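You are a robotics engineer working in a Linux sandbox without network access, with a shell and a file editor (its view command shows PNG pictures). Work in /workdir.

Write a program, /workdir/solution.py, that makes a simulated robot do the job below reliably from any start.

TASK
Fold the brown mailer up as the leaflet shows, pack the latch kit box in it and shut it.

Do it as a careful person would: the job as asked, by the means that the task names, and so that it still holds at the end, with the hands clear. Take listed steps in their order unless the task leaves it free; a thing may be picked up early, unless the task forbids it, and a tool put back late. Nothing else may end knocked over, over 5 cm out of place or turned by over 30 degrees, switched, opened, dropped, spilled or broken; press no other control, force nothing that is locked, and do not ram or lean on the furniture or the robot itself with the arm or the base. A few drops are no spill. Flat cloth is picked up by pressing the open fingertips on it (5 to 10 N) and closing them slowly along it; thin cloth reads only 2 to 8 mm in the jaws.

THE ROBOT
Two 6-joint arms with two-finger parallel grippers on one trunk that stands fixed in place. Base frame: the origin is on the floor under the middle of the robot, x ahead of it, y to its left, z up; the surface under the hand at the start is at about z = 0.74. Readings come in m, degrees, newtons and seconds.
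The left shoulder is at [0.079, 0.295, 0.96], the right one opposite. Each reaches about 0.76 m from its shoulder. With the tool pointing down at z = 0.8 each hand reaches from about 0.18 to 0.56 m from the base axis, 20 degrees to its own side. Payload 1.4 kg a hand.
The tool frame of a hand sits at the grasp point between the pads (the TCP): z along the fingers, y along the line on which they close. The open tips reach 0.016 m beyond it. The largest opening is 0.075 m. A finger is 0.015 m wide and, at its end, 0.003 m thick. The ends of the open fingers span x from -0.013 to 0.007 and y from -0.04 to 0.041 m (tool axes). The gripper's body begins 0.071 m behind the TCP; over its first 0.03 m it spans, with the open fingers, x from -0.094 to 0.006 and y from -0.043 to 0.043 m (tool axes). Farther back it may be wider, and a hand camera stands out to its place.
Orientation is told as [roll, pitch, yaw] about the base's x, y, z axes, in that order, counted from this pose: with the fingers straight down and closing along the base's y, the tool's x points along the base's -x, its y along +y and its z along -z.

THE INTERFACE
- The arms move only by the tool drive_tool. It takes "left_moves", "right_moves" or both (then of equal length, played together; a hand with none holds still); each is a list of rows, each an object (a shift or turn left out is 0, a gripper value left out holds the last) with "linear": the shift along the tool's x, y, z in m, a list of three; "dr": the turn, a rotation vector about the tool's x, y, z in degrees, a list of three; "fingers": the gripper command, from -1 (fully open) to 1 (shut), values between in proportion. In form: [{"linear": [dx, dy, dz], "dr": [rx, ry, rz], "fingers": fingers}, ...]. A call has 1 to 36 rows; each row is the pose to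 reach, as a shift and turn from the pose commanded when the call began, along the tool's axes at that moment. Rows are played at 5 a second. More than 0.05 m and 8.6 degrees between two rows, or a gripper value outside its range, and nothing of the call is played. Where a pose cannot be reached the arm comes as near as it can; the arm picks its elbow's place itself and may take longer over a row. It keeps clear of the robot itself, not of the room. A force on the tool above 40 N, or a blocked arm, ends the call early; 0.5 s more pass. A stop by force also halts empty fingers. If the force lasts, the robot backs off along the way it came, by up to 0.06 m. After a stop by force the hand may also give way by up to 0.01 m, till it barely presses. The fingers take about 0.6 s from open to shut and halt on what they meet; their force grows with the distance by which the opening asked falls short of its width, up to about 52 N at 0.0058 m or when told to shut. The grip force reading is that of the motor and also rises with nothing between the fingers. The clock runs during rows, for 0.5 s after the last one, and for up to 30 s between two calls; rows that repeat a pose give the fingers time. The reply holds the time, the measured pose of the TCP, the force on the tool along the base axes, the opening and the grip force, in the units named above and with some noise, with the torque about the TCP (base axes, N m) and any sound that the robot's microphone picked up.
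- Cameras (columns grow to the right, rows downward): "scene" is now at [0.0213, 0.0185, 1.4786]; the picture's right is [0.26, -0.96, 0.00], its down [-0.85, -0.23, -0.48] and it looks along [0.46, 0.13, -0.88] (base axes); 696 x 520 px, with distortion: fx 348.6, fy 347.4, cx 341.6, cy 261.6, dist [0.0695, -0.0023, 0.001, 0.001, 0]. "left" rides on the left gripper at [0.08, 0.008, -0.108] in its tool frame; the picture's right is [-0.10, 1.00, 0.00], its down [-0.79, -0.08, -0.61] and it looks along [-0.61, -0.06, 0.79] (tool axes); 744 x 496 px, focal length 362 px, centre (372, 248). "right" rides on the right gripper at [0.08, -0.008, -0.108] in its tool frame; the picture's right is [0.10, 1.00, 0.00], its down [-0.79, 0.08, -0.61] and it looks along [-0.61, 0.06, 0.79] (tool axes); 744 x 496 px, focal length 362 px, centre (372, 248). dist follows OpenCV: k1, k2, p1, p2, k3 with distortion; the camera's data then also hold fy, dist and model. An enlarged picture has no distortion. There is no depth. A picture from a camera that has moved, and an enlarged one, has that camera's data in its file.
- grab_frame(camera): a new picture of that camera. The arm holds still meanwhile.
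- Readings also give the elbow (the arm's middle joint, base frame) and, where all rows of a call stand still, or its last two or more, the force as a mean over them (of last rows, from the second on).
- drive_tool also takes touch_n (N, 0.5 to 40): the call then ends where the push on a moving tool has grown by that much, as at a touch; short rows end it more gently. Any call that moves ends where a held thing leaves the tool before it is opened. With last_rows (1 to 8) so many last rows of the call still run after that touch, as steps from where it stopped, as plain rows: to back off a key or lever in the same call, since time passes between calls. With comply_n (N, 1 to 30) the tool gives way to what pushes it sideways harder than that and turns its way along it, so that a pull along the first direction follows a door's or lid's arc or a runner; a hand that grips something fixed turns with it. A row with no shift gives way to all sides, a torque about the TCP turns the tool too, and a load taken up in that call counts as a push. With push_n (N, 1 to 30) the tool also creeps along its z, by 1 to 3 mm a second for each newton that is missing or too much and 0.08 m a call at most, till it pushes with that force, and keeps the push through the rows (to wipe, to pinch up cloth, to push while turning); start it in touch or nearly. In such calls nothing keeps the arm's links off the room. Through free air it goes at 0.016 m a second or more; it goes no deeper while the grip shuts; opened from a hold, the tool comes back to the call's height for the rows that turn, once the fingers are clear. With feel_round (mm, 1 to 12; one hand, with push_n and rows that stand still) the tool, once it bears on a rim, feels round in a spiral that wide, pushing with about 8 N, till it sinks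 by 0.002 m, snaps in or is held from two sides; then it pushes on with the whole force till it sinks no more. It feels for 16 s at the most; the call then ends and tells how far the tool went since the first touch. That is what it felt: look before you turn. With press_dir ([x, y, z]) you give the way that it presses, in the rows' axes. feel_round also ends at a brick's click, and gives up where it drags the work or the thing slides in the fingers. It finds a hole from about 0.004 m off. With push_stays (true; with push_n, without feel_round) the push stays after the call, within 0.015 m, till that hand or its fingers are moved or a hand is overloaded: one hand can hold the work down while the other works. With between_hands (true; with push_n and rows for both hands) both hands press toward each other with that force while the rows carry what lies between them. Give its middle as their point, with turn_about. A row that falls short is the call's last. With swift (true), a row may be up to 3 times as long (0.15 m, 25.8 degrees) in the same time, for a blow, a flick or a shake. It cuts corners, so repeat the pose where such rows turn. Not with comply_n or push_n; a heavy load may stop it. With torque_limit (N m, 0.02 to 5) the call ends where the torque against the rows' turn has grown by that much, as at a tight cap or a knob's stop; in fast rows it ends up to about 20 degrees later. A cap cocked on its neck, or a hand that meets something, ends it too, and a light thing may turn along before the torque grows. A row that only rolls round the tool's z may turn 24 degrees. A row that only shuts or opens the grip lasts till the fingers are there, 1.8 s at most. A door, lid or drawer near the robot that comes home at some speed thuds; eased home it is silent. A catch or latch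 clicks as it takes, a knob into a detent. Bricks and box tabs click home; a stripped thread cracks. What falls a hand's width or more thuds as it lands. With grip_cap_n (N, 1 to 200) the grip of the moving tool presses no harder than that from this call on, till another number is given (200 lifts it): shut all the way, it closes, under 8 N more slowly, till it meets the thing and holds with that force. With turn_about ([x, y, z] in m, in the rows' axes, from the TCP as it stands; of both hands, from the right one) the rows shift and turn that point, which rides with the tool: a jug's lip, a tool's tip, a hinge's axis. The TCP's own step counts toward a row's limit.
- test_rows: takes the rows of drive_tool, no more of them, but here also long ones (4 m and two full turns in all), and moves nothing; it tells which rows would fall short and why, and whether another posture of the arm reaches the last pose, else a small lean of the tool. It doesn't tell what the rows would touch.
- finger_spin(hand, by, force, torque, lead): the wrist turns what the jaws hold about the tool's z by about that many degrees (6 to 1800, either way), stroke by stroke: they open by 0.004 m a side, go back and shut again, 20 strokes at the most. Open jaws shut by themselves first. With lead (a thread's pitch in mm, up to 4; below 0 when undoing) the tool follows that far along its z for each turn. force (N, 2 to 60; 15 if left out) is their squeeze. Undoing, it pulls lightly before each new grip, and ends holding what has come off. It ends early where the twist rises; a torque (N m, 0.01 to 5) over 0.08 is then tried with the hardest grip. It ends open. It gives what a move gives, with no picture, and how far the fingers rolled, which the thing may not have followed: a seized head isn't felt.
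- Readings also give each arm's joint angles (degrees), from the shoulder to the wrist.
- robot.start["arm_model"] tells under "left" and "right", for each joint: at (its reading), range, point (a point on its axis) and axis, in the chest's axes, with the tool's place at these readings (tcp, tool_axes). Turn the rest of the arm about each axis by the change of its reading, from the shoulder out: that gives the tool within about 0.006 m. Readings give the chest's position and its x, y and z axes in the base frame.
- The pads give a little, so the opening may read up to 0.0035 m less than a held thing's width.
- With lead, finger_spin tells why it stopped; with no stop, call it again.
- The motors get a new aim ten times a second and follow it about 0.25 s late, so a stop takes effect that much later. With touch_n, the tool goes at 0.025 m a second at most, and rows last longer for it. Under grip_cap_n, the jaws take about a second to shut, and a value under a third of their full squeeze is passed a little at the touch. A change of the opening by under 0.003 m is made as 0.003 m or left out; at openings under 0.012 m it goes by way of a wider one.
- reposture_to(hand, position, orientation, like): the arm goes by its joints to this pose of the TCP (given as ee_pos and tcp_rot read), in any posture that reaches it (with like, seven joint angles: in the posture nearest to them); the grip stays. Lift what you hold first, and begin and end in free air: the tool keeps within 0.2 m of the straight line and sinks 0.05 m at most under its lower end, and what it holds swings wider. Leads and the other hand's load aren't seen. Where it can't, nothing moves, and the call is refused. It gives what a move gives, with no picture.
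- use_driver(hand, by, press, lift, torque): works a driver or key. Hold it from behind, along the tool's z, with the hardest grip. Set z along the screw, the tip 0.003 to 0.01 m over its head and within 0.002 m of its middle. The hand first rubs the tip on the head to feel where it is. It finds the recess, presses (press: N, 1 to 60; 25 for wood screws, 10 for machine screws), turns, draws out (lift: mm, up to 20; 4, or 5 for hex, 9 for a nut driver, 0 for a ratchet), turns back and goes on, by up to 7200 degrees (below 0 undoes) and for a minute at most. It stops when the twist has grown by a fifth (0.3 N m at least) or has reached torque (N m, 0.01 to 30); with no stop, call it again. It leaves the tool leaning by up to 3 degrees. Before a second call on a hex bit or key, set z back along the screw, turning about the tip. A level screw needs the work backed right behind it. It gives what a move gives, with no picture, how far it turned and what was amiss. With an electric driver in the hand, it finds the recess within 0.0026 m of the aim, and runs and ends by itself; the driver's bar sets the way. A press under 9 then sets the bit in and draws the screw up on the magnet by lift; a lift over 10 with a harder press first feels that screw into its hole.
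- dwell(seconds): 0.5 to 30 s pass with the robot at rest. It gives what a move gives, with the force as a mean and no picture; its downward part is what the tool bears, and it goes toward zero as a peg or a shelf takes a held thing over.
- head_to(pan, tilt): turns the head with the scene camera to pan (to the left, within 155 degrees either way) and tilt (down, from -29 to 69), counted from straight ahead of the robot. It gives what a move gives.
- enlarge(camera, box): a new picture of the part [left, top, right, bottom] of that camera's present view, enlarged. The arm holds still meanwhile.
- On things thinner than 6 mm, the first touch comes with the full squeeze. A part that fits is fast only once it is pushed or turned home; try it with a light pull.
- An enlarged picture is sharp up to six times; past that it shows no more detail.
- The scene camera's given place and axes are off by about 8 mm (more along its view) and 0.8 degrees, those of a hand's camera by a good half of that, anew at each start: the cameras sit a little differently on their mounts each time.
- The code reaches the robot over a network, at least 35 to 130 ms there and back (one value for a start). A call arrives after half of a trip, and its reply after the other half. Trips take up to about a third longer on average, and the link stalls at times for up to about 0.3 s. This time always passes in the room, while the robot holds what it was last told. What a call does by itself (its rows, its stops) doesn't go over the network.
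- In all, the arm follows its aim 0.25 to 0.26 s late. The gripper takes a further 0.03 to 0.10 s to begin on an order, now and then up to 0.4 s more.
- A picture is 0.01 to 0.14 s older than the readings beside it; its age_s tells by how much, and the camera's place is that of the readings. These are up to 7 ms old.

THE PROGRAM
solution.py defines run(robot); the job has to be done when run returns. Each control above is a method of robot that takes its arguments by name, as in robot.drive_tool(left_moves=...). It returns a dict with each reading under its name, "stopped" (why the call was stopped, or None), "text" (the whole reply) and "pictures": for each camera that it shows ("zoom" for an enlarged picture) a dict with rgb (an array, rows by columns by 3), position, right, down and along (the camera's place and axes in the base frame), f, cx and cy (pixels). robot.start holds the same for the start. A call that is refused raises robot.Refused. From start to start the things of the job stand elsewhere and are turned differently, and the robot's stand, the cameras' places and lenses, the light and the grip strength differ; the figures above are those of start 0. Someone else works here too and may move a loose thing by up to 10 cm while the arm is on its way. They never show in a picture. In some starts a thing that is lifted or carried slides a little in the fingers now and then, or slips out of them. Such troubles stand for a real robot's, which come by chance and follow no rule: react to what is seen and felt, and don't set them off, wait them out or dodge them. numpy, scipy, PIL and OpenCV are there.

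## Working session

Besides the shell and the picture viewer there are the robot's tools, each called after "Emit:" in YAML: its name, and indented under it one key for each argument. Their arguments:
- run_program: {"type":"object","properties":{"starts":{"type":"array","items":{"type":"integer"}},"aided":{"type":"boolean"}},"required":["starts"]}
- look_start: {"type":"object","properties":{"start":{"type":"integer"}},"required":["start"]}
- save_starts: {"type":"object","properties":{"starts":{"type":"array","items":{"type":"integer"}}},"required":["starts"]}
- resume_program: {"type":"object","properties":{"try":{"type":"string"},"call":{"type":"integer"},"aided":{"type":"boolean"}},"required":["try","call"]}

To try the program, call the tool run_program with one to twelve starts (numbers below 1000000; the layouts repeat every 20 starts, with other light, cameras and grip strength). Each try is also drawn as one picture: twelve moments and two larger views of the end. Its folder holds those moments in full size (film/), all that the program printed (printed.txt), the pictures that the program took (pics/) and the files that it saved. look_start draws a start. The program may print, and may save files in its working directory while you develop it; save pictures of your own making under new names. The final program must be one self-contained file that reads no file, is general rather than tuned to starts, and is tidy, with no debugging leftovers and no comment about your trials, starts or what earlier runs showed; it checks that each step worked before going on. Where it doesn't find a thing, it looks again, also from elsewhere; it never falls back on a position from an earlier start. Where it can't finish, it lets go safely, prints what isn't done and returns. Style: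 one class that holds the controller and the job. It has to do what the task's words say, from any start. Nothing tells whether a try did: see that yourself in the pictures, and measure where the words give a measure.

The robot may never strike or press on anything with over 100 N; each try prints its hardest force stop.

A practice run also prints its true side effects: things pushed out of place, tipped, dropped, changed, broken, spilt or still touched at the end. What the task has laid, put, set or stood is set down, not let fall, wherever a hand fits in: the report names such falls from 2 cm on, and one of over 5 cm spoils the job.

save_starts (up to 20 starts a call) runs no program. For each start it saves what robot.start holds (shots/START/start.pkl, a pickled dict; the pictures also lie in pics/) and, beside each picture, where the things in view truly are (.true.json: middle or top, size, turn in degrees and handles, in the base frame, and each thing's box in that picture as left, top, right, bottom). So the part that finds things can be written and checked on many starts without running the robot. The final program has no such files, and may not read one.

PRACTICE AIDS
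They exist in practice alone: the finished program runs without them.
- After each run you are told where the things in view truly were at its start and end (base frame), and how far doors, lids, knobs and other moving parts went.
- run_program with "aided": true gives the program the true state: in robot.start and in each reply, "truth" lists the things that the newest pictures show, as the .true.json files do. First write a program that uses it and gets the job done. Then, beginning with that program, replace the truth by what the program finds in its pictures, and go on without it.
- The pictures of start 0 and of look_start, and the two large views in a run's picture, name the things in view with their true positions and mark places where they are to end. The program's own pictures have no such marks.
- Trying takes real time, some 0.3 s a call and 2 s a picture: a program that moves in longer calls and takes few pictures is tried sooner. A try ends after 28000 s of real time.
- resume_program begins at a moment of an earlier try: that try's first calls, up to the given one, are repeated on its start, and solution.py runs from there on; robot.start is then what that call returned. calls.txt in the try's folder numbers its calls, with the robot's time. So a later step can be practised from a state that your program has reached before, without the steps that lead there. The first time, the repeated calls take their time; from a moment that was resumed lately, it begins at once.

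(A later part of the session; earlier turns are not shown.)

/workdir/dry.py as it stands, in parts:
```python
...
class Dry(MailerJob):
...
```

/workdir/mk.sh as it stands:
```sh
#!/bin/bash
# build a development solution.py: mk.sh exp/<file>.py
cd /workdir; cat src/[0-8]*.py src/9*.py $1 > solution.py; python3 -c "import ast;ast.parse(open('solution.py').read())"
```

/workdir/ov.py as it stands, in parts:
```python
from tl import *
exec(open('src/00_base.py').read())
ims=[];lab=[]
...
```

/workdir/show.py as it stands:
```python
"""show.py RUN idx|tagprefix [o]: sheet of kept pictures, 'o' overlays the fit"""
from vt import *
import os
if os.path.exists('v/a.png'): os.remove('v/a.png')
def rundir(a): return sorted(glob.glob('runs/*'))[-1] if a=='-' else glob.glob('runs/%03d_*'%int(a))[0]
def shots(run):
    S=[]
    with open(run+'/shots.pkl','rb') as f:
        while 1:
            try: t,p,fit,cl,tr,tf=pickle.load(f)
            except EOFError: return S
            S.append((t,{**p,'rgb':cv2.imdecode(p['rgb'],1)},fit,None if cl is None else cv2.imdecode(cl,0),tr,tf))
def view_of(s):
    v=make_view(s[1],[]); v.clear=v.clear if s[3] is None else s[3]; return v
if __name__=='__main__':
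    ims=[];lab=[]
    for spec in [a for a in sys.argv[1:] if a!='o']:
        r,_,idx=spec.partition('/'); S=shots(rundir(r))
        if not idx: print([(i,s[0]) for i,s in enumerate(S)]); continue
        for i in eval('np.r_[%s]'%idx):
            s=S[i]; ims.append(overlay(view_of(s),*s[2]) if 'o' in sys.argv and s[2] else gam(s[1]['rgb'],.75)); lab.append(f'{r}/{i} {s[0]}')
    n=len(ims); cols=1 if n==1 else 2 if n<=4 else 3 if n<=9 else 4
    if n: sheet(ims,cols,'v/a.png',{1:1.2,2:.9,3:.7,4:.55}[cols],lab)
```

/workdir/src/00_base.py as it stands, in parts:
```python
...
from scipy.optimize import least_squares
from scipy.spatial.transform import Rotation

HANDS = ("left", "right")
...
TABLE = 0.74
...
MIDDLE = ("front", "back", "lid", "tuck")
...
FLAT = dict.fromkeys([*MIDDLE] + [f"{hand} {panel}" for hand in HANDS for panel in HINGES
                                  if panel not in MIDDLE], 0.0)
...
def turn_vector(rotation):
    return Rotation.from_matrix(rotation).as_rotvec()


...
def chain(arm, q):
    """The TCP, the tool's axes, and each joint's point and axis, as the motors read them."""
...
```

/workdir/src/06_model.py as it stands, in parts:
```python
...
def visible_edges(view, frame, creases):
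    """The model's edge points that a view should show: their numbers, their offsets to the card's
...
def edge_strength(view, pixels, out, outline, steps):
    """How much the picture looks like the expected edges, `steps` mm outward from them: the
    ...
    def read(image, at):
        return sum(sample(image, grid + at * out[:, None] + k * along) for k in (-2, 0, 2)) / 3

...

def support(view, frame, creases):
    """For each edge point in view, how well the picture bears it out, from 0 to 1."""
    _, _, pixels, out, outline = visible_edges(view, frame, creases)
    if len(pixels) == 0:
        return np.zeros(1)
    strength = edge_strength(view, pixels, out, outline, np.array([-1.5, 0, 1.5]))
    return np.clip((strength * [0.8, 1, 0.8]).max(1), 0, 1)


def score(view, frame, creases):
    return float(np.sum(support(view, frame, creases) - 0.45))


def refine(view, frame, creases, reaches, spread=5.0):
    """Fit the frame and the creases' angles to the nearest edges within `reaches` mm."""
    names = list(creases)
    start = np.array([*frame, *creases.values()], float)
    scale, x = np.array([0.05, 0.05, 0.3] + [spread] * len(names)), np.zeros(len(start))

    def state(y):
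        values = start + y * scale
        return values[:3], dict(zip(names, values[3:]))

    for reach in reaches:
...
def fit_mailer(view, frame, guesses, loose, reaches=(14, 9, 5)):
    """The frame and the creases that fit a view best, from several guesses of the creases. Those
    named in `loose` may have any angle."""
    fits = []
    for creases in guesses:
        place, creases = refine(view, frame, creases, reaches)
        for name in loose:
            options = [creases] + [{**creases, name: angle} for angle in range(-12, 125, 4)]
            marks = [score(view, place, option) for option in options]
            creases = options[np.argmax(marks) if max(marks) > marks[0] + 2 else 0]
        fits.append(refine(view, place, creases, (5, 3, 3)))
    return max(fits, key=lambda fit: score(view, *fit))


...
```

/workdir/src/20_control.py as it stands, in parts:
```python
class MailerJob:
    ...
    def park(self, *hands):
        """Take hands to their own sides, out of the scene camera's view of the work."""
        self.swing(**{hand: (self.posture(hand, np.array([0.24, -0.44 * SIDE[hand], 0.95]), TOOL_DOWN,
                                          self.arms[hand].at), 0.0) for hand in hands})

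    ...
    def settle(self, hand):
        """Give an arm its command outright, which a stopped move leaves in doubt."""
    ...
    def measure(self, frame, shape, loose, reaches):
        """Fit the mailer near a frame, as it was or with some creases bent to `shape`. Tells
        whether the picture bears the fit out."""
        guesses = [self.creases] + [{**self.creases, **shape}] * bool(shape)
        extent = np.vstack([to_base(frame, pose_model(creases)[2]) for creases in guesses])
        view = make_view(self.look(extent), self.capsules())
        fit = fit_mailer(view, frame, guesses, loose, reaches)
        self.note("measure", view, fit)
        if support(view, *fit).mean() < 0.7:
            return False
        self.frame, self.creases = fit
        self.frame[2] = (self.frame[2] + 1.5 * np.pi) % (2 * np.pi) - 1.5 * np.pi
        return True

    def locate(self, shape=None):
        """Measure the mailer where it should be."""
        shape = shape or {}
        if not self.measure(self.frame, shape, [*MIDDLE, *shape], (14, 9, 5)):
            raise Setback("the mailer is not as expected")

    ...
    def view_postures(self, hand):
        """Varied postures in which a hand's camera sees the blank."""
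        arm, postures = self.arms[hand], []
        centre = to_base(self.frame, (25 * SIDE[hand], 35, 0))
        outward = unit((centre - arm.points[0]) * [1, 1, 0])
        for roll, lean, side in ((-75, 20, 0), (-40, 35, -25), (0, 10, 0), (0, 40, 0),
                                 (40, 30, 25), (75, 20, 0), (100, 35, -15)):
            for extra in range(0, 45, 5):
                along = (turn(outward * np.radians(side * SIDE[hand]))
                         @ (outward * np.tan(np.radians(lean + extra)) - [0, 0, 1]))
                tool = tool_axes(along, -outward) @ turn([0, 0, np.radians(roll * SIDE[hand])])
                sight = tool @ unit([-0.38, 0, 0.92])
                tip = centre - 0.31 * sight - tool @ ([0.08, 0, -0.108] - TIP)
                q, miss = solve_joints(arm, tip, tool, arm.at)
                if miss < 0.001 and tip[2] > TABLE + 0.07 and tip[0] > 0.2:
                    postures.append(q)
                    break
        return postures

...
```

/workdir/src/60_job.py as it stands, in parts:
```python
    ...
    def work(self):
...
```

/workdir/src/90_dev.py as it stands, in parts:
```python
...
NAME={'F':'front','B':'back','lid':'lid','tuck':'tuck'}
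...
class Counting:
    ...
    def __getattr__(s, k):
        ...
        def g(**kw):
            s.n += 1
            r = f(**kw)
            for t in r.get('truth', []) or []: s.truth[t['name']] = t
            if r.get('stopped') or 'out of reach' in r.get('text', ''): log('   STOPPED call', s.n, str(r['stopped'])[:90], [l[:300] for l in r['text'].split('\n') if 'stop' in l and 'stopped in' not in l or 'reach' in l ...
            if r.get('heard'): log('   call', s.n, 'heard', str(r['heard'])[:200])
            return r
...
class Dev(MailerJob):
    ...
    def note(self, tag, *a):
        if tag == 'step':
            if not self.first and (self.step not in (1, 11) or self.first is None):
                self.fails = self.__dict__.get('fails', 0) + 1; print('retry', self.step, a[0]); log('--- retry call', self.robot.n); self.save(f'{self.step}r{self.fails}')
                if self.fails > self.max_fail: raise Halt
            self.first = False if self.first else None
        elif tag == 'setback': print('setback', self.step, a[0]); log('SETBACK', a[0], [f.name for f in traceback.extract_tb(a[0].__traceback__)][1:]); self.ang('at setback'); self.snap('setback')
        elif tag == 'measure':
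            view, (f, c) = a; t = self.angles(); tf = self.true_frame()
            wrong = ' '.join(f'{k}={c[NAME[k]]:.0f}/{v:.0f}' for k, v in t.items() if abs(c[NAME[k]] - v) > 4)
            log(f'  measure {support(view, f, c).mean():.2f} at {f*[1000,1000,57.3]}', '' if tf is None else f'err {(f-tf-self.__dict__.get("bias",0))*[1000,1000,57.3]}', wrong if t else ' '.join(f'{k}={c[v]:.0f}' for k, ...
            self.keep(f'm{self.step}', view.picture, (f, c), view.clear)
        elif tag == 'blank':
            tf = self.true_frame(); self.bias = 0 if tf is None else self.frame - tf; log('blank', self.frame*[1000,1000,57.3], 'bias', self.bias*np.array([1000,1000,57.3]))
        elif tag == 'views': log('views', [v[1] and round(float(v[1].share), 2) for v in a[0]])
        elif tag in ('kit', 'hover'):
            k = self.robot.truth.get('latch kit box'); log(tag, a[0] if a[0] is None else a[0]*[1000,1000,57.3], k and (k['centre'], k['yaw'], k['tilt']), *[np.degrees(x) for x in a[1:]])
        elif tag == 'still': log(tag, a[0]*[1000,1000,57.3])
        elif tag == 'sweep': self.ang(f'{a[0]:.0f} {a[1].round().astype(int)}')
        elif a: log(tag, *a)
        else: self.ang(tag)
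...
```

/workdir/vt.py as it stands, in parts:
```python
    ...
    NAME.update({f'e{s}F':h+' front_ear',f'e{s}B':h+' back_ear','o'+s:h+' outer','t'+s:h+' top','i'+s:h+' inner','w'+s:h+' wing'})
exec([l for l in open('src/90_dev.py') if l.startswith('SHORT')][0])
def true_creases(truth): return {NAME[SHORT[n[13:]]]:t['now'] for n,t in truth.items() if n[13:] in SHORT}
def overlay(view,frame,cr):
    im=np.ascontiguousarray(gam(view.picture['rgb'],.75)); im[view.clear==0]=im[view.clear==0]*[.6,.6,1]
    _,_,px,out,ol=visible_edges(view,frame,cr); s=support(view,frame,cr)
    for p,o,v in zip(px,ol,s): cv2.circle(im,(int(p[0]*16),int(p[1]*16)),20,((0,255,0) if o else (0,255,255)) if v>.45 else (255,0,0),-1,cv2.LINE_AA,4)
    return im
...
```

View /workdir/v/a.png

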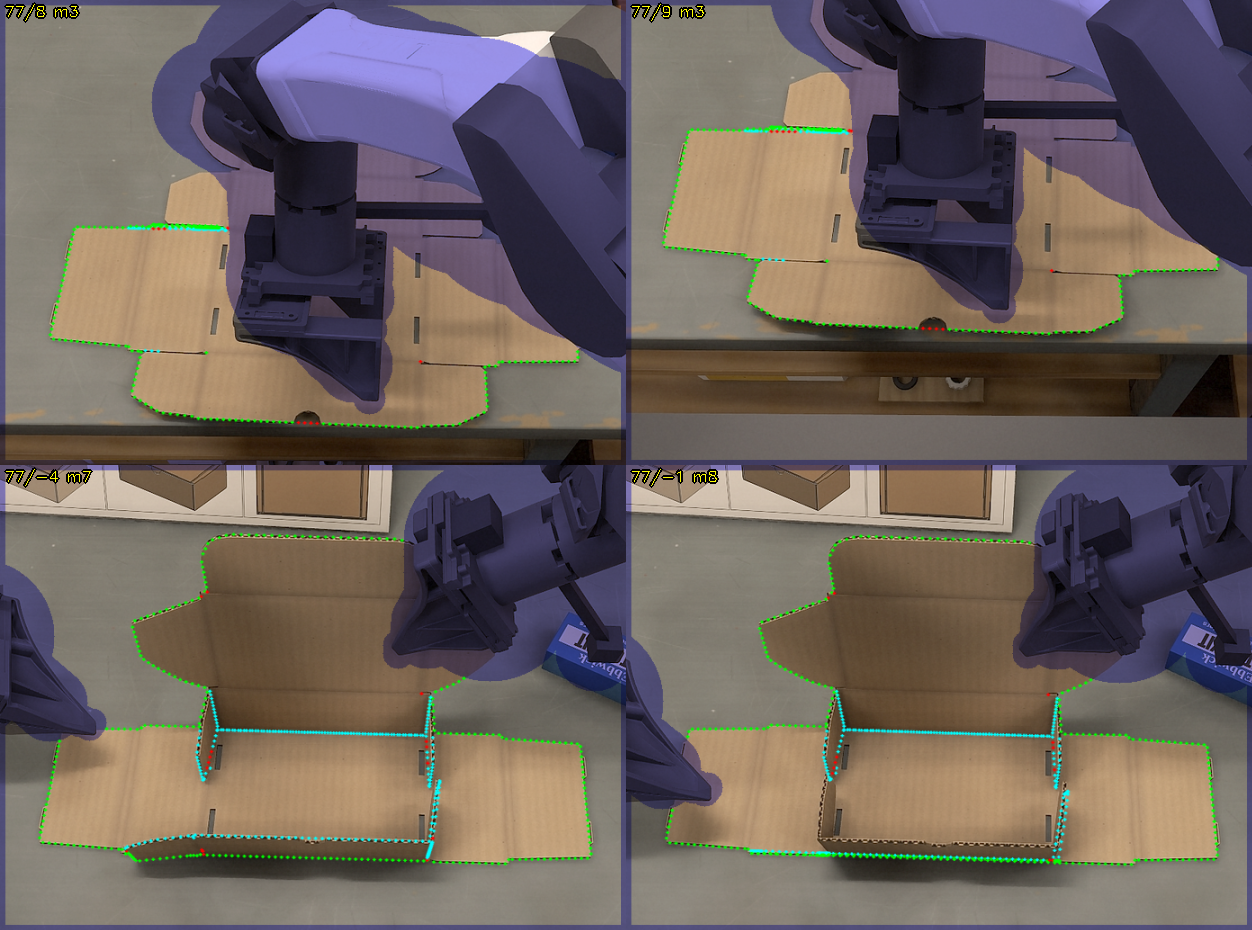

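```bash
cd /workdir; export OMP_NUM_THREADS=1; python3 - <<'E'
s=open('src/06_model.py').read()
a=s.index('def support('); b=s.index('def refine(')
s=s[:a]+'''def support(view, frame, creases):
    """For each edge point in view, how well the picture bears it out, from 0 to 1, and its
    weight: points that fall on the same spot of the picture share one."""
    _, _, pixels, out, outline = visible_edges(view, frame, creases)
    if len(pixels) == 0:
        return np.zeros(1), np.ones(1)
    strength = edge_strength(view, pixels, out, outline, np.array([-1.5, 0, 1.5]))
    spacing = 5 * np.median(np.linalg.norm(out, axis=1))
    crowd = np.maximum(1 - (cdist(pixels, pixels) / spacing) ** 2, 0).sum(1)
    return np.clip((strength * [0.8, 1, 0.8]).max(1), 0, 1), 1 / crowd


def score(view, frame, creases):
    marks, weights = support(view, frame, creases)
    return float(weights @ (marks - 0.55))


def agreement(view, frame, creases):
    marks, weights = support(view, frame, creases)
    return float(weights @ marks / weights.sum())


'''+s[b:]
s=s.replace('range(-12, 125, 4)','range(-12, 109, 4)')
open('src/06_model.py','w').write(s)
s=open('src/00_base.py').read()
s=s.replace('from scipy.spatial.transform','from scipy.spatial.distance import cdist\nfrom scipy.spatial.transform')
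open('src/00_base.py','w').write(s)
for f in ('src/20_control.py','src/90_dev.py'):
    s=open(f).read()
    s=s.replace('support(view, *fit).mean()','agreement(view, *fit)').replace('support(view, f, c).mean()','agreement(view, f, c)')
    open(f,'w').write(s)
s=open('vt.py').read()
s=s.replace('s=support(view,frame,cr)','s=support(view,frame,cr)[0]'); open('vt.py','w').write(s)
E
cat > o.py <<'E'
from show import *
S=shots(rundir(77)); last=dict(FLAT)
def one(k):
    s=S[k]; view=view_of(s); cr=T[k]; f0,c0=refine(view,s[2][0],cr,(8,5,3,3)); bad=[]
    f,c=fit_mailer(view,f0,[cr],list(cr)); drift=[(n,round(c[n]),round(cr[n])) for n in cr if abs(c[n]-cr[n])>5]
    for n in cr:
        if any(w in n for w in('top','inner','lid','tuck')): continue
        wrong={**cr,n:0. if cr[n]>30 else 85.}
        f,c=fit_mailer(view,f0,[wrong],[n])
        if abs(c[n]-cr[n])>9 or np.abs(f-f0)[:2].max()>.002: bad.append((n,round(c[n]),round(cr[n]),round(np.abs(f-f0)[:2].max()*1000)))
    return f'{k} {s[0]} {agreement(view,f0,c0):.2f} drift {drift} bad {bad}'
T=[]
for s in S: last={**last,**{NAME[k]:v for k,v in s[4].items()}}; T.append(last)
from multiprocessing import Pool
with Pool(2) as p: print(*p.map(one,[2,7,8,10,11,12,13,14,15,16,17,18,19,20,21,22,24]),sep='\n')
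E
time python3 o.py
```

```text
2 m1 0.98 drift [('right back_ear', -9, 0)] bad []
7 m3 0.99 drift [] bad [('left back_ear', 85, 0, 0), ('right back_ear', 85, 0, 0), ('right outer', 85, 0, 0)]
8 m3 0.97 drift [] bad [('left wing', 85, 0, 0), ('right back_ear', 85, 0, 0), ('right wing', 85, 0, 0)]
10 m3 0.97 drift [] bad [('back', 85, 0, 0), ('left back_ear', 85, 0, 0), ('left wing', 85, 0, 0), ('right front_ear', 85, -8, 0), ('right back_ear', 85, 0, 0), ('right outer', 85, 0, 0), ('right wing', 85, 0, 0)]
11 m3 0.96 drift [] bad [('left back_ear', 85, 0, 0), ('left wing', 85, 0, 0), ('right front_ear', 85, -8, 0), ('right back_ear', 85, 0, 0), ('right outer', 85, 0, 0)]
12 m4 0.93 drift [] bad [('right front_ear', 85, -8, 0), ('right back_ear', 85, 0, 0)]
13 m4 0.93 drift [] bad [('right back_ear', 85, 1, 0), ('right wing', 85, 0, 0)]
14 m4 0.87 drift [] bad [('left back_ear', 25, 0, 0), ('right back_ear', 85, 1, 0), ('right wing', 85, 1, 0)]
15 m4 0.59 drift [('back', 82, 29)] bad [('back', 82, 29, 0), ('left back_ear', 100, -1, 0), ('left wing', 100, 12, 0), ('right back_ear', -12, -1, 0), ('right wing', 93, -1, 0)]
16 m5 0.94 drift [] bad []
17 m5 0.94 drift [] bad []
18 m5 0.93 drift [] bad []
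19 m6 0.93 drift [('front', 78, 85)] bad []
20 m7 0.94 drift [] bad []
21 m7 0.94 drift [] bad []
22 m8 0.94 drift [] bad []
24 m8 0.94 drift [] bad []
real	0m52.958s
user	1m40.969s
sys	0m0.207s
```

```bash
cd /workdir; python3 - <<'E'
s=open('src/20_control.py').read()
s=s.replace('''        if not self.measure(self.frame, shape, [*MIDDLE, *shape], (14, 9, 5)):''','''        standing = [wall for wall in ("front", "back") if self.creases[wall] > 20 and wall not in shape]
        if not self.measure(self.frame, shape, [*shape, *standing], (14, 9, 5)):''')
open('src/20_control.py','w').write(s)
s=open('src/90_dev.py').read()
s=s.replace('''            r = f(**kw)
''','''            t0 = time.time(); r = f(**kw); t1 = time.time()
            with open('times.txt', 'a') as o: print(s.n, k, '%.2f %.2f %.2f %.1f' % (t0 - s.__dict__.get('t1', t0), t1 - t0, r.get('clock', -1), t1 % 86400), len(kw.get('left_moves') or kw.get('right_moves') or []), file=o)
            s.t1 = t1
''')
open('src/90_dev.py','w').write(s)
E
cat > exp/a3.py <<'E'
def experiment(j):
    j.stop_at=3; j.work()
E
./mk.sh exp/a3.py
```

```text
(no output)
```

Emit:
run_program:
  starts: [5,9,7,19]
  aided: true

```text
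start 5: the program ran to its end; ended at 132 s after 133 calls; force stops 0; side effects: none; picture: runs/078_start5/film.png
truly, at the start (base frame, m): brown mailer middle [0.37, 0.253, 0.741], turned -64.0 degrees; latch kit box middle [0.516, -0.066, 0.754], turned -153.0 degrees; brown mailer inside top [0.374, 0.255, 0.743], turned -64.0 degrees; brown mailer left front ear middle [0.239, 0.317, 0.741], turned to -0.0 degrees (shut 90.0, open 0.0); brown mailer left outer wall middle [0.315, 0.365, 0.741], turned to -0.0 degrees (shut 90.0, open 0.0); brown mailer left wall top middle [0.299, 0.396, 0.741], turned to 0.0 degrees (shut 90.0, open 0.0); brown mailer left inner wall middle [0.284, 0.427, 0.741], turned to 0.0 degrees (shut 90.0, open 0.0); brown mailer front wall middle [0.29, 0.213, 0.741], turned to 0.0 degrees (shut 90.0, open 0.0); brown mailer left back ear middle [0.398, 0.397, 0.741], turned to 0.0 degrees (shut 90.0, open 0.0); brown mailer back wall middle [0.451, 0.293, 0.741], turned to -0.0 degrees (shut 90.0, open 0.0); brown mailer right front ear middle [0.342, 0.109, 0.741], turned to -0.0 degrees (shut 90.0, open 0.0); brown mailer left lid wing middle [0.485, 0.427, 0.741], turned to 0.0 degrees (shut 90.0, open 0.0); brown mailer right outer wall middle [0.426, 0.141, 0.741], turned to -0.0 degrees (shut 90.0, open 0.0); brown mailer lid middle [0.531, 0.333, 0.741], turned to -0.0 degrees (shut 90.0, open 0.0); brown mailer right back ear middle [0.502, 0.189, 0.741], turned to 0.0 degrees (shut 90.0, open 0.0); brown mailer right wall top middle [0.442, 0.11, 0.741], turned to 0.0 degrees (shut 90.0, open 0.0)
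truly, at the end (base frame, m): brown mailer middle [0.37, 0.253, 0.741], turned -64.0 degrees; latch kit box middle [0.516, -0.066, 0.754], turned -153.0 degrees; brown mailer inside top [0.374, 0.255, 0.743], turned -64.0 degrees; brown mailer left inner wall middle [0.284, 0.427, 0.741], turned to 0.0 degrees (shut 90.0, open 0.0); brown mailer left wall top middle [0.299, 0.396, 0.741], turned to 0.0 degrees (shut 90.0, open 0.0); brown mailer left outer wall middle [0.315, 0.365, 0.741], turned to -0.0 degrees (shut 90.0, open 0.0); brown mailer left front ear middle [0.239, 0.317, 0.741], turned to -0.0 degrees (shut 90.0, open 0.0); brown mailer left back ear middle [0.398, 0.397, 0.741], turned to 0.0 degrees (shut 90.0, open 0.0); brown mailer front wall middle [0.29, 0.213, 0.741], turned to 0.0 degrees (shut 90.0, open 0.0); brown mailer left lid wing middle [0.485, 0.427, 0.741], turned to 0.0 degrees (shut 90.0, open 0.0); brown mailer back wall middle [0.451, 0.293, 0.741], turned to -0.0 degrees (shut 90.0, open 0.0); brown mailer lid middle [0.531, 0.333, 0.741], turned to -0.0 degrees (shut 90.0, open 0.0); brown mailer right front ear middle [0.342, 0.109, 0.741], turned to -0.0 degrees (shut 90.0, open 0.0); ice chest middle [0.517, -0.73, 0.828], turned -90.0 degrees; brown mailer right outer wall middle [0.426, 0.141, 0.741], turned to -0.0 degrees (shut 90.0, open 0.0); brown mailer right back ear middle [0.502, 0.189, 0.741], turned to 0.0 degrees (shut 90.0, open 0.0)
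truly, parts that move: brown mailer left front ear turns from 90 (shut) to 0 (open) degrees: -0 at the start, -0 to -0 on the way, -0 at the end; brown mailer left outer wall turns from 90 (shut) to 0 (open) degrees: -0 at the start, -0 to -0 on the way, -0 at the end; brown mailer left wall top turns from 90 (shut) to 0 (open) degrees: 0 at the start, 0 to 0 on the way, 0 at the end; brown mailer left inner wall turns from 90 (shut) to 0 (open) degrees: 0 at the start, 0 to 0 on the way, 0 at the end; brown mailer front wall turns from 90 (shut) to 0 (open) degrees: 0 at the start, 0 to 0 on the way, 0 at the end; brown mailer left back ear turns from 90 (shut) to 0 (open) degrees: 0 at the start, 0 to 0 on the way, 0 at the end; brown mailer back wall turns from 90 (shut) to 0 (open) degrees: -0 at the start, -0 to -0 on the way, -0 at the end; brown mailer right front ear turns from 90 (shut) to 0 (open) degrees: -0 at the start, -0 to -0 on the way, -0 at the end
setback 0 a pose was out of reach
retry 0 the arms could not be calibrated
setback 0 a pose was out of reach
retry 0 the arms could not be calibrated
setback 0 a pose was out of reach
retry 0 the arms could not be calibrated
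setback 0 a pose was out of reach
retry 0 the arms could not be calibrated
setback 0 a pose was out of reach
UNFINISHED the arms could not be calibrated

start 9: the program ran to its end; ended at 191 s after 128 calls; force stops 0; side effects: none; picture: runs/078_start9/film.png
truly, at the start (base frame, m): brown mailer middle [0.45, 0.2, 0.741], turned -90.0 degrees; latch kit box middle [0.556, -0.176, 0.754], turned -65.0 degrees; brown mailer inside top [0.454, 0.2, 0.743], turned -90.0 degrees; brown mailer front wall middle [0.359, 0.2, 0.741], turned to 0.0 degrees (shut 90.0, open 0.0); brown mailer left front ear middle [0.361, 0.317, 0.741], turned to -0.0 degrees (shut 90.0, open 0.0); brown mailer left outer wall middle [0.45, 0.325, 0.741], turned to -0.0 degrees (shut 90.0, open 0.0); brown mailer right front ear middle [0.36, 0.084, 0.741], turned to -0.0 degrees (shut 90.0, open 0.0); brown mailer left wall top middle [0.451, 0.36, 0.741], turned to 0.0 degrees (shut 90.0, open 0.0); brown mailer left inner wall middle [0.451, 0.394, 0.741], turned to 0.0 degrees (shut 90.0, open 0.0); brown mailer right outer wall middle [0.449, 0.075, 0.741], turned to -0.0 degrees (shut 90.0, open 0.0); brown mailer back wall middle [0.54, 0.199, 0.741], turned to -0.0 degrees (shut 90.0, open 0.0); brown mailer left back ear middle [0.54, 0.315, 0.741], turned to 0.0 degrees (shut 90.0, open 0.0); brown mailer right wall top middle [0.448, 0.04, 0.741], turned to 0.0 degrees (shut 90.0, open 0.0); brown mailer right inner wall middle [0.448, 0.006, 0.741], turned to 0.0 degrees (shut 90.0, open 0.0); brown mailer right back ear middle [0.538, 0.083, 0.741], turned to 0.0 degrees (shut 90.0, open 0.0); brown mailer lid middle [0.629, 0.199, 0.741],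 turned to -0.0 degrees (shut 90.0, open 0.0)
truly, at the end (base frame, m): brown mailer middle [0.357, 0.031, 0.742], turned -90.0 degrees; latch kit box middle [0.541, -0.232, 0.754], turned -121.0 degrees; brown mailer inside top [0.361, 0.031, 0.743], turned -90.0 degrees; brown mailer left inner wall middle [0.359, 0.225, 0.742], turned to 0.0 degrees (shut 90.0, open 0.0); brown mailer left wall top middle [0.359, 0.191, 0.742], turned to 0.4 degrees (shut 90.0, open 0.0); brown mailer left front ear middle [0.269, 0.148, 0.742], turned to 0.1 degrees (shut 90.0, open 0.0); brown mailer right inner wall middle [0.356, -0.163, 0.742], turned to 0.1 degrees (shut 90.0, open 0.0); brown mailer left outer wall middle [0.358, 0.156, 0.741], turned to -0.0 degrees (shut 90.0, open 0.0); brown mailer right wall top middle [0.356, -0.129, 0.742], turned to 0.2 degrees (shut 90.0, open 0.0); brown mailer right front ear middle [0.267, -0.084, 0.742], turned to 0.0 degrees (shut 90.0, open 0.0); brown mailer left back ear middle [0.447, 0.146, 0.742], turned to 0.1 degrees (shut 90.0, open 0.0); brown mailer right outer wall middle [0.356, -0.094, 0.741], turned to -0.0 degrees (shut 90.0, open 0.0)
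truly, parts that move: brown mailer front wall turns from 90 (shut) to 0 (open) degrees: 0 at the start, 0 to 0.1 on the way, 0.1 at the end; brown mailer left front ear turns from 90 (shut) to 0 (open) degrees: -0 at the start, -0 to 0.1 on the way, 0.1 at the end; brown mailer left outer wall turns from 90 (shut) to 0 (open) degrees: -0 at the start, -0 to -0 on the way, -0 at the end; brown mailer right front ear turns from 90 (shut) to 0 (open) degrees: -0 at the start, -0 to -0 on the way, 0 at the end; brown mailer left wall top turns from 90 (shut) to 0 (open) degrees: 0 at the start, 0 to 0.4 on the way, 0.4 at the end; brown mailer left inner wall turns from 90 (shut) to 0 (open) degrees: 0 at the start, 0 to 0 on the way, 0 at the end; brown mailer right outer wall turns from 90 (shut) to 0 (open) degrees: -0 at the start, -0 to -0 on the way, -0 at the end; brown mailer back wall turns from 90 (shut) to 0 (open) degrees: -0 at the start, -0 to -0 on the way, -0 at the end
HALT at 3

start 7: the program ran to its end; ended at 137 s after 125 calls; force stops 0; side effects: none; picture: runs/078_start7/film.png
truly, at the start (base frame, m): brown mailer middle [0.33, 0.276, 0.741], turned -106.0 degrees; latch kit box middle [0.466, -0.005, 0.754], turned -45.0 degrees; brown mailer inside top [0.334, 0.275, 0.743], turned -106.0 degrees; brown mailer front wall middle [0.243, 0.301, 0.741], turned to 0.0 degrees (shut 90.0, open 0.0); brown mailer left front ear middle [0.276, 0.412, 0.741], turned to -0.0 degrees (shut 90.0, open 0.0); brown mailer left outer wall middle [0.364, 0.396, 0.741], turned to -0.0 degrees (shut 90.0, open 0.0); brown mailer left wall top middle [0.373, 0.43, 0.741], turned to 0.0 degrees (shut 90.0, open 0.0); brown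 mailer left back ear middle [0.447, 0.364, 0.741], turned to 0.0 degrees (shut 90.0, open 0.0); brown mailer back wall middle [0.417, 0.251, 0.741], turned to -0.0 degrees (shut 90.0, open 0.0); brown mailer left inner wall middle [0.383, 0.463, 0.741], turned to 0.0 degrees (shut 90.0, open 0.0); brown mailer right front ear middle [0.212, 0.189, 0.741], turned to -0.0 degrees (shut 90.0, open 0.0); brown mailer right outer wall middle [0.296, 0.156, 0.741], turned to -0.0 degrees (shut 90.0, open 0.0); brown mailer right back ear middle [0.384, 0.14, 0.741], turned to 0.0 degrees (shut 90.0, open 0.0); brown mailer right wall top middle [0.286, 0.122, 0.741], turned to 0.0 degrees (shut 90.0, open 0.0); brown mailer left lid wing middle [0.532, 0.329, 0.741], turned to 0.0 degrees (shut 90.0, open 0.0); brown mailer lid middle [0.503, 0.227, 0.741], turned to -0.0 degrees (shut 90.0, open 0.0)
truly, at the end (base frame, m): brown mailer middle [0.33, 0.276, 0.741], turned -106.0 degrees; latch kit box middle [0.466, -0.005, 0.754], turned -45.0 degrees; brown mailer inside top [0.334, 0.275, 0.743], turned -106.0 degrees; brown mailer left front ear middle [0.276, 0.412, 0.741], turned to -0.0 degrees (shut 90.0, open 0.0); brown mailer left outer wall middle [0.364, 0.396, 0.741], turned to -0.0 degrees (shut 90.0, open 0.0); brown mailer left wall top middle [0.373, 0.43, 0.741], turned to 0.0 degrees (shut 90.0, open 0.0); brown mailer left inner wall middle [0.383, 0.463, 0.741], turned to 0.0 degrees (shut 90.0, open 0.0); brown mailer front wall middle [0.243, 0.301, 0.741], turned to 0.0 degrees (shut 90.0, open 0.0); brown mailer left back ear middle [0.447, 0.364, 0.741], turned to 0.0 degrees (shut 90.0, open 0.0); brown mailer right front ear middle [0.212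, 0.189, 0.741], turned to -0.0 degrees (shut 90.0, open 0.0); brown mailer back wall middle [0.417, 0.251, 0.741], turned to -0.0 degrees (shut 90.0, open 0.0); ice chest middle [0.467, -0.68, 0.828], turned -90.0 degrees; brown mailer right outer wall middle [0.296, 0.156, 0.741], turned to -0.0 degrees (shut 90.0, open 0.0); brown mailer left lid wing middle [0.532, 0.329, 0.741], turned to 0.0 degrees (shut 90.0, open 0.0); brown mailer right wall top middle [0.286, 0.122, 0.741], turned to 0.0 degrees (shut 90.0, open 0.0); brown mailer right back ear middle [0.384, 0.14, 0.741], turned to 0.0 degrees (shut 90.0, open 0.0)
truly, parts that move: brown mailer front wall turns from 90 (shut) to 0 (open) degrees: 0 at the start, 0 to 0 on the way, 0 at the end; brown mailer left front ear turns from 90 (shut) to 0 (open) degrees: -0 at the start, -0 to -0 on the way, -0 at the end; brown mailer left outer wall turns from 90 (shut) to 0 (open) degrees: -0 at the start, -0 to -0 on the way, -0 at the end; brown mailer left wall top turns from 90 (shut) to 0 (open) degrees: 0 at the start, 0 to 0 on the way, 0 at the end; brown mailer left back ear turns from 90 (shut) to 0 (open) degrees: 0 at the start, 0 to 0 on the way, 0 at the end; brown mailer back wall turns from 90 (shut) to 0 (open) degrees: -0 at the start, -0 to -0 on the way, -0 at the end; brown mailer left inner wall turns from 90 (shut) to 0 (open) degrees: 0 at the start, 0 to 0 on the way, 0 at the end; brown mailer right front ear turns from 90 (shut) to 0 (open) degrees: -0 at the start, -0 to -0 on the way, -0 at the end
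setback 0 a pose was out of reach
retry 0 the arms could not be calibrated
setback 0 a pose was out of reach
retry 0 the arms could not be calibrated
setback 0 a pose was out of reach
retry 0 the arms could not be calibrated
setback 0 a pose was out of reach
retry 0 the arms could not be calibrated
setback 0 a pose was out of reach
UNFINISHED the arms could not be calibrated

start 19: the program ran to its end; ended at 127 s after 127 calls; force stops 0; side effects: none; picture: runs/078_start19/film.png
truly, at the start (base frame, m): brown mailer middle [0.359, 0.238, 0.741], turned -71.0 degrees; latch kit box middle [0.369, -0.063, 0.754], turned 115.0 degrees; brown mailer inside top [0.363, 0.24, 0.743], turned -71.0 degrees; brown mailer front wall middle [0.274, 0.21, 0.741], turned to 0.0 degrees (shut 90.0, open 0.0); brown mailer left front ear middle [0.237, 0.32, 0.741], turned to -0.0 degrees (shut 90.0, open 0.0); brown mailer left outer wall middle [0.319, 0.357, 0.741], turned to -0.0 degrees (shut 90.0, open 0.0); brown mailer left wall top middle [0.308, 0.39, 0.741], turned to 0.0 degrees (shut 90.0, open 0.0); brown mailer left inner wall middle [0.297, 0.422, 0.741], turned to 0.0 degrees (shut 90.0, open 0.0); brown mailer back wall middle [0.445, 0.268, 0.741], turned to -0.0 degrees (shut 90.0, open 0.0); brown mailer left back ear middle [0.406, 0.377, 0.741], turned to 0.0 degrees (shut 90.0, open 0.0); brown mailer right front ear middle [0.312, 0.1, 0.741], turned to -0.0 degrees (shut 90.0, open 0.0); brown mailer right outer wall middle [0.399, 0.12, 0.741], turned to -0.0 degrees (shut 90.0, open 0.0); brown mailer right wall top middle [0.41, 0.087, 0.741], turned to 0.0 degrees (shut 90.0, open 0.0); brown mailer right back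 ear middle [0.481, 0.157, 0.741], turned to 0.0 degrees (shut 90.0, open 0.0); brown mailer lid middle [0.529, 0.296, 0.741], turned to -0.0 degrees (shut 90.0, open 0.0); brown mailer left lid wing middle [0.496, 0.396, 0.741], turned to 0.0 degrees (shut 90.0, open 0.0)
truly, at the end (base frame, m): brown mailer middle [0.359, 0.238, 0.741], turned -71.0 degrees; latch kit box middle [0.369, -0.063, 0.754], turned 115.0 degrees; brown mailer inside top [0.363, 0.24, 0.743], turned -71.0 degrees; brown mailer left inner wall middle [0.297, 0.422, 0.741], turned to 0.0 degrees (shut 90.0, open 0.0); brown mailer left wall top middle [0.308, 0.39, 0.741], turned to 0.0 degrees (shut 90.0, open 0.0); brown mailer left outer wall middle [0.319, 0.357, 0.741], turned to -0.0 degrees (shut 90.0, open 0.0); brown mailer left front ear middle [0.237, 0.32, 0.741], turned to -0.0 degrees (shut 90.0, open 0.0); brown mailer left back ear middle [0.406, 0.377, 0.741], turned to 0.0 degrees (shut 90.0, open 0.0); brown mailer front wall middle [0.274, 0.21, 0.741], turned to 0.0 degrees (shut 90.0, open 0.0); brown mailer left lid wing middle [0.496, 0.396, 0.741], turned to 0.0 degrees (shut 90.0, open 0.0); brown mailer back wall middle [0.445, 0.268, 0.741], turned to -0.0 degrees (shut 90.0, open 0.0); ice chest middle [0.467, -0.68, 0.828], turned -90.0 degrees; brown mailer lid middle [0.529, 0.296, 0.741], turned to -0.0 degrees (shut 90.0, open 0.0); brown mailer right front ear middle [0.312, 0.1, 0.741], turned to -0.0 degrees (shut 90.0, open 0.0); brown mailer right outer wall middle [0.399, 0.12, 0.741], turned to -0.0 degrees (shut 90.0, open 0.0); brown mailer right back ear middle [0.481, 0.157, 0.741], turned to 0.0 degrees (shut 90.0, open 0.0)
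truly, parts that move: brown mailer front wall turns from 90 (shut) to 0 (open) degrees: 0 at the start, 0 to 0 on the way, 0 at the end; brown mailer left front ear turns from 90 (shut) to 0 (open) degrees: -0 at the start, -0 to -0 on the way, -0 at the end; brown mailer left outer wall turns from 90 (shut) to 0 (open) degrees: -0 at the start, -0 to -0 on the way, -0 at the end; brown mailer left wall top turns from 90 (shut) to 0 (open) degrees: 0 at the start, 0 to 0 on the way, 0 at the end; brown mailer left inner wall turns from 90 (shut) to 0 (open) degrees: 0 at the start, 0 to 0 on the way, 0 at the end; brown mailer back wall turns from 90 (shut) to 0 (open) degrees: -0 at the start, -0 to -0 on the way, -0 at the end; brown mailer left back ear turns from 90 (shut) to 0 (open) degrees: 0 at the start, 0 to 0 on the way, 0 at the end; brown mailer right front ear turns from 90 (shut) to 0 (open) degrees: -0 at the start, -0 to -0 on the way, -0 at the end
setback 0 a pose was out of reach
retry 0 the arms could not be calibrated
setback 0 a pose was out of reach
retry 0 the arms could not be calibrated
setback 0 a pose was out of reach
retry 0 the arms could not be calibrated
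setback 0 a pose was out of reach
retry 0 the arms could not be calibrated
setback 0 a pose was out of reach
UNFINISHED the arms could not be calibrated
```

```bash
cd /workdir; for r in runs/07[89]* runs/08*; do echo $r; head -1 $r/times.txt; tail -1 $r/times.txt; cat $r/log.txt | cut -c1-150; done
```

```text
runs/078_start19
1 drive_tool 0.00 2.25 1.90 69864.0 6
127 enlarge 2.89 2.95 -1.00 70063.2 0
=== 0 call 0 t 0 real 0: the arms could not be calibrated
blank [359.6 233.1 -71.3] bias [ 0.4 -5.4  0. ]
   STOPPED call 15 None ["left hand out of reach, approached as far as the arm can: row 3 (row 3: the arm would meet the robot's body; short by 0.01 m
SETBACK a pose was out of reach ['survey', 'calibrate', 'swing', 'play', 'give_up_move']
[at setback]  | -0 -0 y-0.0 | l:72 -70 140 F(-1 2 1) o75
   STOPPED call 19 None ["left hand out of reach, approached as far as the arm can: row 1 (row 1: the arm would meet the robot's body; short by 0.014 
  measure 0.98 at [359.9 233.1 -71.2] err [ 0.3 -0.   0.1] 
--- retry call 27
blank [359.6 233.  -71.2] bias [ 0.5 -5.5  0. ]
   STOPPED call 40 None ["left hand out of reach, approached as far as the arm can: row 3 (row 3: the arm would meet the robot's body; short by 0.011 
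SETBACK a pose was out of reach ['survey', 'calibrate', 'swing', 'play', 'give_up_move']
[at setback]  | -0 -0 y-0.0 |
  measure 0.97 at [360.  233.  -71.2] err [0.4 0.  0.1] 
--- retry call 52
blank [359.6 232.9 -71.2] bias [ 0.4 -5.6  0. ]
   STOPPED call 65 None ["left hand out of reach, approached as far as the arm can: row 3 (row 3: the arm would meet the robot's body; short by 0.012 
SETBACK a pose was out of reach ['survey', 'calibrate', 'swing', 'play', 'give_up_move']
[at setback]  | -0 -0 y-0.0 |
  measure 0.97 at [360.  232.9 -71.2] err [ 0.4 -0.   0.1] 
--- retry call 76
blank [359.6 233.  -71.3] bias [ 0.4 -5.5  0. ]
   STOPPED call 89 None ["left hand out of reach, approached as far as the arm can: row 3 (row 3: the arm would meet the robot's body; short by 0.011 
SETBACK a pose was out of reach ['survey', 'calibrate', 'swing', 'play', 'give_up_move']
[at setback]  | -0 -0 y-0.0 |
  measure 0.98 at [359.9 233.  -71.2] err [ 0.4 -0.   0.1] 
--- retry call 101
blank [359.6 232.9 -71.2] bias [ 0.5 -5.6  0. ]
   STOPPED call 114 None ["left hand out of reach, approached as far as the arm can: row 3 (row 3: the arm would meet the robot's body; short by 0.01 
SETBACK a pose was out of reach ['survey', 'calibrate', 'swing', 'play', 'give_up_move']
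[at setback]  | -0 -0 y-0.0 |
   STOPPED call 118 None ["left hand out of reach, approached as far as the arm can: row 1 (row 1: the arm would meet the robot's body; short by 0.013
  measure 0.98 at [360.  232.9 -71.2] err [0.4 0.  0.1] 
[end]  | -0 -0 y-0.1 |
runs/078_start5
1 drive_tool 0.00 1.45 1.40 69863.9 4
133 enlarge 2.85 3.03 -1.00 70068.7 0
=== 0 call 0 t 0 real 0: the arms could not be calibrated
blank [375.4 250.5 -63.3] bias [ 5.  -2.5  0.3]
   STOPPED call 15 None ["left hand out of reach, approached as far as the arm can: row 4 (row 4: the arm would meet the robot's body; short by 0.02 m
SETBACK a pose was out of reach ['survey', 'calibrate', 'swing', 'play', 'give_up_move']
[at setback]  | 0 0 y0.0 | l:81 -70 132 F(1 1 0) o75
   STOPPED call 19 None ["left hand out of reach, approached as far as the arm can: row 1 (row 1: the arm would meet the robot's body; short by 0.019 
   STOPPED call 20 None ["left hand out of reach, approached as far as the arm can: row 1 (row 1: the arm would meet the robot's body; short by 0.017 
   STOPPED call 21 None ["left hand out of reach, approached as far as the arm can: row 1 (row 1: the arm would meet the robot's body; short by 0.019 
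  measure 0.96 at [375.7 250.6 -63.2] err [0.3 0.  0. ] eRF=5/-0
--- retry call 28
blank [375.4 250.6 -63.3] bias [ 5.  -2.4  0.3]
   STOPPED call 41 None ["left hand out of reach, approached as far as the arm can: row 4 (row 4: the arm would meet the robot's body; short by 0.021 
SETBACK a pose was out of reach ['survey', 'calibrate', 'swing', 'play', 'give_up_move']
[at setback]  | 0 0 y0.0 |
   STOPPED call 45 None ["left hand out of reach, approached as far as the arm can: row 1 (row 1: the arm would meet the robot's body; short by 0.018 
   STOPPED call 46 None ["left hand out of reach, approached as far as the arm can: row 1 (row 1: the arm would meet the robot's body; short by 0.017 
   STOPPED call 47 None ["left hand out of reach, approached as far as the arm can: row 1 (row 1: the arm would meet the robot's body; short by 0.018 
  measure 0.96 at [375.6 250.6 -63.2] err [0.3 0.  0. ] eRF=5/-0
--- retry call 54
blank [375.4 250.5 -63.3] bias [ 5.1 -2.5  0.3]
   STOPPED call 67 None ["left hand out of reach, approached as far as the arm can: row 4 (row 4: the arm would meet the robot's body; short by 0.018 
SETBACK a pose was out of reach ['survey', 'calibrate', 'swing', 'play', 'give_up_move']
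[at setback]  | 0 0 y0.0 |
   STOPPED call 71 None ["left hand out of reach, approached as far as the arm can: row 1 (row 1: the arm would meet the robot's body; short by 0.019 
   STOPPED call 72 None ["left hand out of reach, approached as far as the arm can: row 1 (row 1: the arm would meet the robot's body; short by 0.018 
   STOPPED call 73 None ["left hand out of reach, approached as far as the arm can: row 1 (row 1: the arm would meet the robot's body; short by 0.018 
  measure 0.96 at [375.7 250.6 -63.2] err [0.3 0.  0. ] eRF=5/-0
--- retry call 80
blank [375.4 250.6 -63.3] bias [ 5.1 -2.4  0.3]
   STOPPED call 93 None ["left hand out of reach, approached as far as the arm can: row 4 (row 4: the arm would meet the robot's body; short by 0.021 
SETBACK a pose was out of reach ['survey', 'calibrate', 'swing', 'play', 'give_up_move']
[at setback]  | 0 0 y0.0 |
   STOPPED call 97 None ["left hand out of reach, approached as far as the arm can: row 1 (row 1: the arm would meet the robot's body; short by 0.019 
   STOPPED call 98 None ["left hand out of reach, approached as far as the arm can: row 1 (row 1: the arm would meet the robot's body; short by 0.017 
   STOPPED call 99 None ["left hand out of reach, approached as far as the arm can: row 1 (row 1: the arm would meet the robot's body; short by 0.019 
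  measure 0.96 at [375.7 250.6 -63.2] err [0.3 0.  0. ] eRF=5/-0
--- retry call 106
blank [375.5 250.5 -63.3] bias [ 5.1 -2.5  0.3]
   STOPPED call 119 None ["left hand out of reach, approached as far as the arm can: row 4 (row 4: the arm would meet the robot's body; short by 0.02 
SETBACK a pose was out of reach ['survey', 'calibrate', 'swing', 'play', 'give_up_move']
[at setback]  | 0 0 y0.0 |
   STOPPED call 123 None ["left hand out of reach, approached as far as the arm can: row 1 (row 1: the arm would meet the robot's body; short by 0.016
   STOPPED call 124 None ["left hand out of reach, approached as far as the arm can: row 1 (row 1: the arm would meet the robot's body; short by 0.018
   STOPPED call 125 None ["left hand out of reach, approached as far as the arm can: row 1 (row 1: the arm would meet the robot's body; short by 0.018
  measure 0.96 at [375.8 250.6 -63.2] err [0.3 0.  0. ] eRF=5/-0
[end]  | -0 -0 y-0.0 |
runs/078_start7
1 drive_tool 0.00 1.67 1.40 69862.8 4
125 enlarge 2.93 3.79 -1.00 70073.3 0
=== 0 call 0 t 0 real 0: the arms could not be calibrated
blank [ 344.1  272.3 -105.6] bias [14.3 -3.9  0.3]
   STOPPED call 15 None ["left hand out of reach, approached as far as the arm can: row 3 (row 3: the arm would meet the robot's body; short by 0.012 
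SETBACK a pose was out of reach ['survey', 'calibrate', 'swing', 'play', 'give_up_move']
[at setback]  | 0 0 y0.0 | l:-1 -75 141 F(1 0 -0) o75
  measure 0.96 at [ 344.7  272.5 -105.5] err [0.6 0.3 0.1] eRB=-9/0
--- retry call 26
blank [ 344.1  272.2 -105.6] bias [14.3 -3.9  0.3]
   STOPPED call 39 None ["left hand out of reach, approached as far as the arm can: row 3 (row 3: the arm would meet the robot's body; short by 0.011 
SETBACK a pose was out of reach ['survey', 'calibrate', 'swing', 'play', 'give_up_move']
[at setback]  | 0 0 y0.0 |
   STOPPED call 43 None ["left hand out of reach, approached as far as the arm can: row 1 (row 1: the arm would meet the robot's body; short by 0.017 
  measure 0.96 at [ 344.7  272.5 -105.5] err [0.5 0.2 0.1] eRB=-9/0
--- retry call 51
blank [ 344.2  272.2 -105.6] bias [14.4 -3.9  0.3]
   STOPPED call 64 None ["left hand out of reach, approached as far as the arm can: row 3 (row 3: the arm would meet the robot's body; short by 0.011 
SETBACK a pose was out of reach ['survey', 'calibrate', 'swing', 'play', 'give_up_move']
[at setback]  | 0 0 y0.0 |
  measure 0.96 at [ 344.8  272.5 -105.5] err [0.6 0.2 0.1] eRB=-9/0
--- retry call 75
blank [ 344.2  272.3 -105.6] bias [14.4 -3.8  0.3]
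   STOPPED call 88 None ["left hand out of reach, approached as far as the arm can: row 3 (row 3: the arm would meet the robot's body; short by 0.012 
SETBACK a pose was out of reach ['survey', 'calibrate', 'swing', 'play', 'give_up_move']
[at setback]  | 0 0 y0.0 |
   STOPPED call 92 None ["left hand out of reach, approached as far as the arm can: row 1 (row 1: the arm would meet the robot's body; short by 0.019 
  measure 0.96 at [ 344.7  272.5 -105.5] err [0.5 0.2 0.1] eRB=-8/0
--- retry call 100
blank [ 344.2  272.3 -105.6] bias [14.4 -3.8  0.2]
   STOPPED call 113 None ["left hand out of reach, approached as far as the arm can: row 3 (row 3: the arm would meet the robot's body; short by 0.012
SETBACK a pose was out of reach ['survey', 'calibrate', 'swing', 'play', 'give_up_move']
[at setback]  | 0 0 y0.0 |
  measure 0.96 at [ 344.8  272.6 -105.5] err [0.6 0.2 0.1] eRB=-9/0
[end]  | 0 -0 y-0.1 |
runs/078_start9
1 drive_tool 0.00 2.12 2.00 69864.0 7
128 enlarge 0.02 1.25 -1.00 70123.9 0
=== 0 call 0 t 0 real 0: the arms could not be calibrated
blank [456.3 202.5 -90.2] bias [6.7 2.8 0.2]
views [0.95, 0.93, 1.0, 0.97, 0.93, 0.93, 0.96]
calibration left [0.8 0.5 0.8 0.6 0.2 0.7 0.4] [ 3.1 -4.7 20.5]
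views [0.96, 0.99, 0.98, 0.99, 0.99, 0.92, 0.95]
calibration right [1.2 1.2 0.7 0.4 0.4 0.6 0.6] [ 8.2  2.  20.9]
  measure 0.98 at [457.2 202.4 -90.1] err [ 0.9 -0.1  0.2] 
still [ 0.9 -0.1  0.2]
=== 1 call 50 t 67 real 87: the kit box could not be set aside
kit [ 564.2 -172.3  115.1] ([0.556, -0.176, 0.754], -65.0, 0)
hover None ([0.556, -0.176, 0.754], -65.0, 0) [ 0. -0.]
[gripped]  | -0 -0 y-0.0 | r:383 112 4 F(-1 2 -0) o50
kit [ 549.4 -228.2   59.2] ([0.541, -0.232, 0.754], -121.0, 0)
=== 2 call 65 t 87 real 120: the blank could not be squared up
  measure 0.20 at [436.9 178.7 -93.6] err [ 65.2 137.   -3.8] iL=92/0 tL=108/0 iR=108/0 tR=88/-0
  measure 0.98 at [373.1  41.5 -89.6] err [ 1.4 -0.2  0.2] eLF=10/0 eLB=5/0 eRF=-7/0
[dragged]  | -0 -1 y-0.2 |
  measure 0.98 at [365.2  33.7 -90.1] err [ 1.2 -0.1  0.1] eLF=7/0 eRF=-7/0
[dragged]  | -0 -1 y-0.1 |
blank [365.9  35.  -90.3] bias [8.6 4.  0.1]
views [0.97, 0.91, 0.92, 0.97, 0.98, 0.93, 0.93]
calibration left [0.4 0.1 0.4 0.8 0.4 0.5 0.2] [ 2.8 -4.2 20.4]
views [0.94, 0.98, 0.95, 0.99, 1.0, 0.94, 0.94]
calibration right [0.5 0.3 0.3 0.6 0.5 0.7 0.5] [ 7.8  2.5 21.5]
  measure 0.98 at [366.1  35.  -90.3] err [ 0.2 -0.   0. ] 
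still [ 0.2 -0.   0. ]
[end]  | 0 0 y0.0 |
runs/08*head: cannot open 'runs/08*/times.txt' for reading: No such file or directory
tail: cannot open 'runs/08*/times.txt' for reading: No such file or directory
cat: 'runs/08*/log.txt': No such file or directory
```

```bash
cd /workdir; export OMP_NUM_THREADS=1; python3 - <<'E'
s=open('src/20_control.py').read()
s=s.replace('''                if miss < 0.001 and tip[2] > TABLE + 0.07 and tip[0] > 0.2:''','''                room = np.hypot(*(centre - 0.31 * sight - arm.points[0])[:2])
                if miss < 0.001 and tip[2] > TABLE + 0.07 and tip[0] > 0.2 and room > 0.16:''')
open('src/20_control.py','w').write(s)
E
cat > o.py <<'E'
from dry import *
F=[]
for k in range(20):
    j=Dry(k); F.append(j.frame.tolist()); print(k,[len(j.view_postures(h)) for h in HANDS],end=' ')
open('exp/t2.py','w').write('FR=%r\n'%F+'''
def experiment(j):
    j.park(*HANDS); h='left'; arm=j.arms[h]
    def rows(qs):
        o,A=arm.command; return [dict(linear=(A.T@(p-o)).tolist(),dr=np.degrees(turn_vector(A.T@R)).tolist()) for p,R in (chain(arm,q)[:2] for q in qs)]
    for k in (1,5,6,7,10,17,19):
        j.frame=np.array(FR[k]); P=j.view_postures(h)
        try: print(k,j.robot.test_rows(left_moves=rows(P))['text'][:200])
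        except Exception as e: print(k,str(e)[:100])
    j.give_up_move=lambda r:None
    for d in (.06,.1,.16):
        p0=np.array(j.reply['left_ee_pos']); A=arm.command[1]
        for s in (1,-1):
            r=j.robot.drive_tool(left_moves=[dict(linear=(A.T@np.array([-d,-d,0])*s*k/8).tolist()) for k in range(1,9)])
            print(d,s,(np.array(r['left_ee_pos'])-p0)*1000,[l[-70:] for l in r['text'].split('\\n') if 'reach' in l])
        j.reply=r; j.settle(h); print('settled',(np.array(j.reply['left_ee_pos'])-p0)*1000)
''')
E
python3 o.py; ./mk.sh exp/t2.py
```

```text
0 [5, 7] 1 [4, 7] 2 [4, 7] 3 [7, 7] 4 [5, 7] 5 [4, 7] 6 [2, 7] 7 [2, 7] 8 [4, 7] 9 [6, 7] 10 [2, 7] 11 [2, 7] 12 [7, 7] 13 [4, 7] 14 [4, 7] 15 [4, 7] 16 [7, 7] 17 [2, 7] 18 [3, 7] 19 [3, 7] 
```

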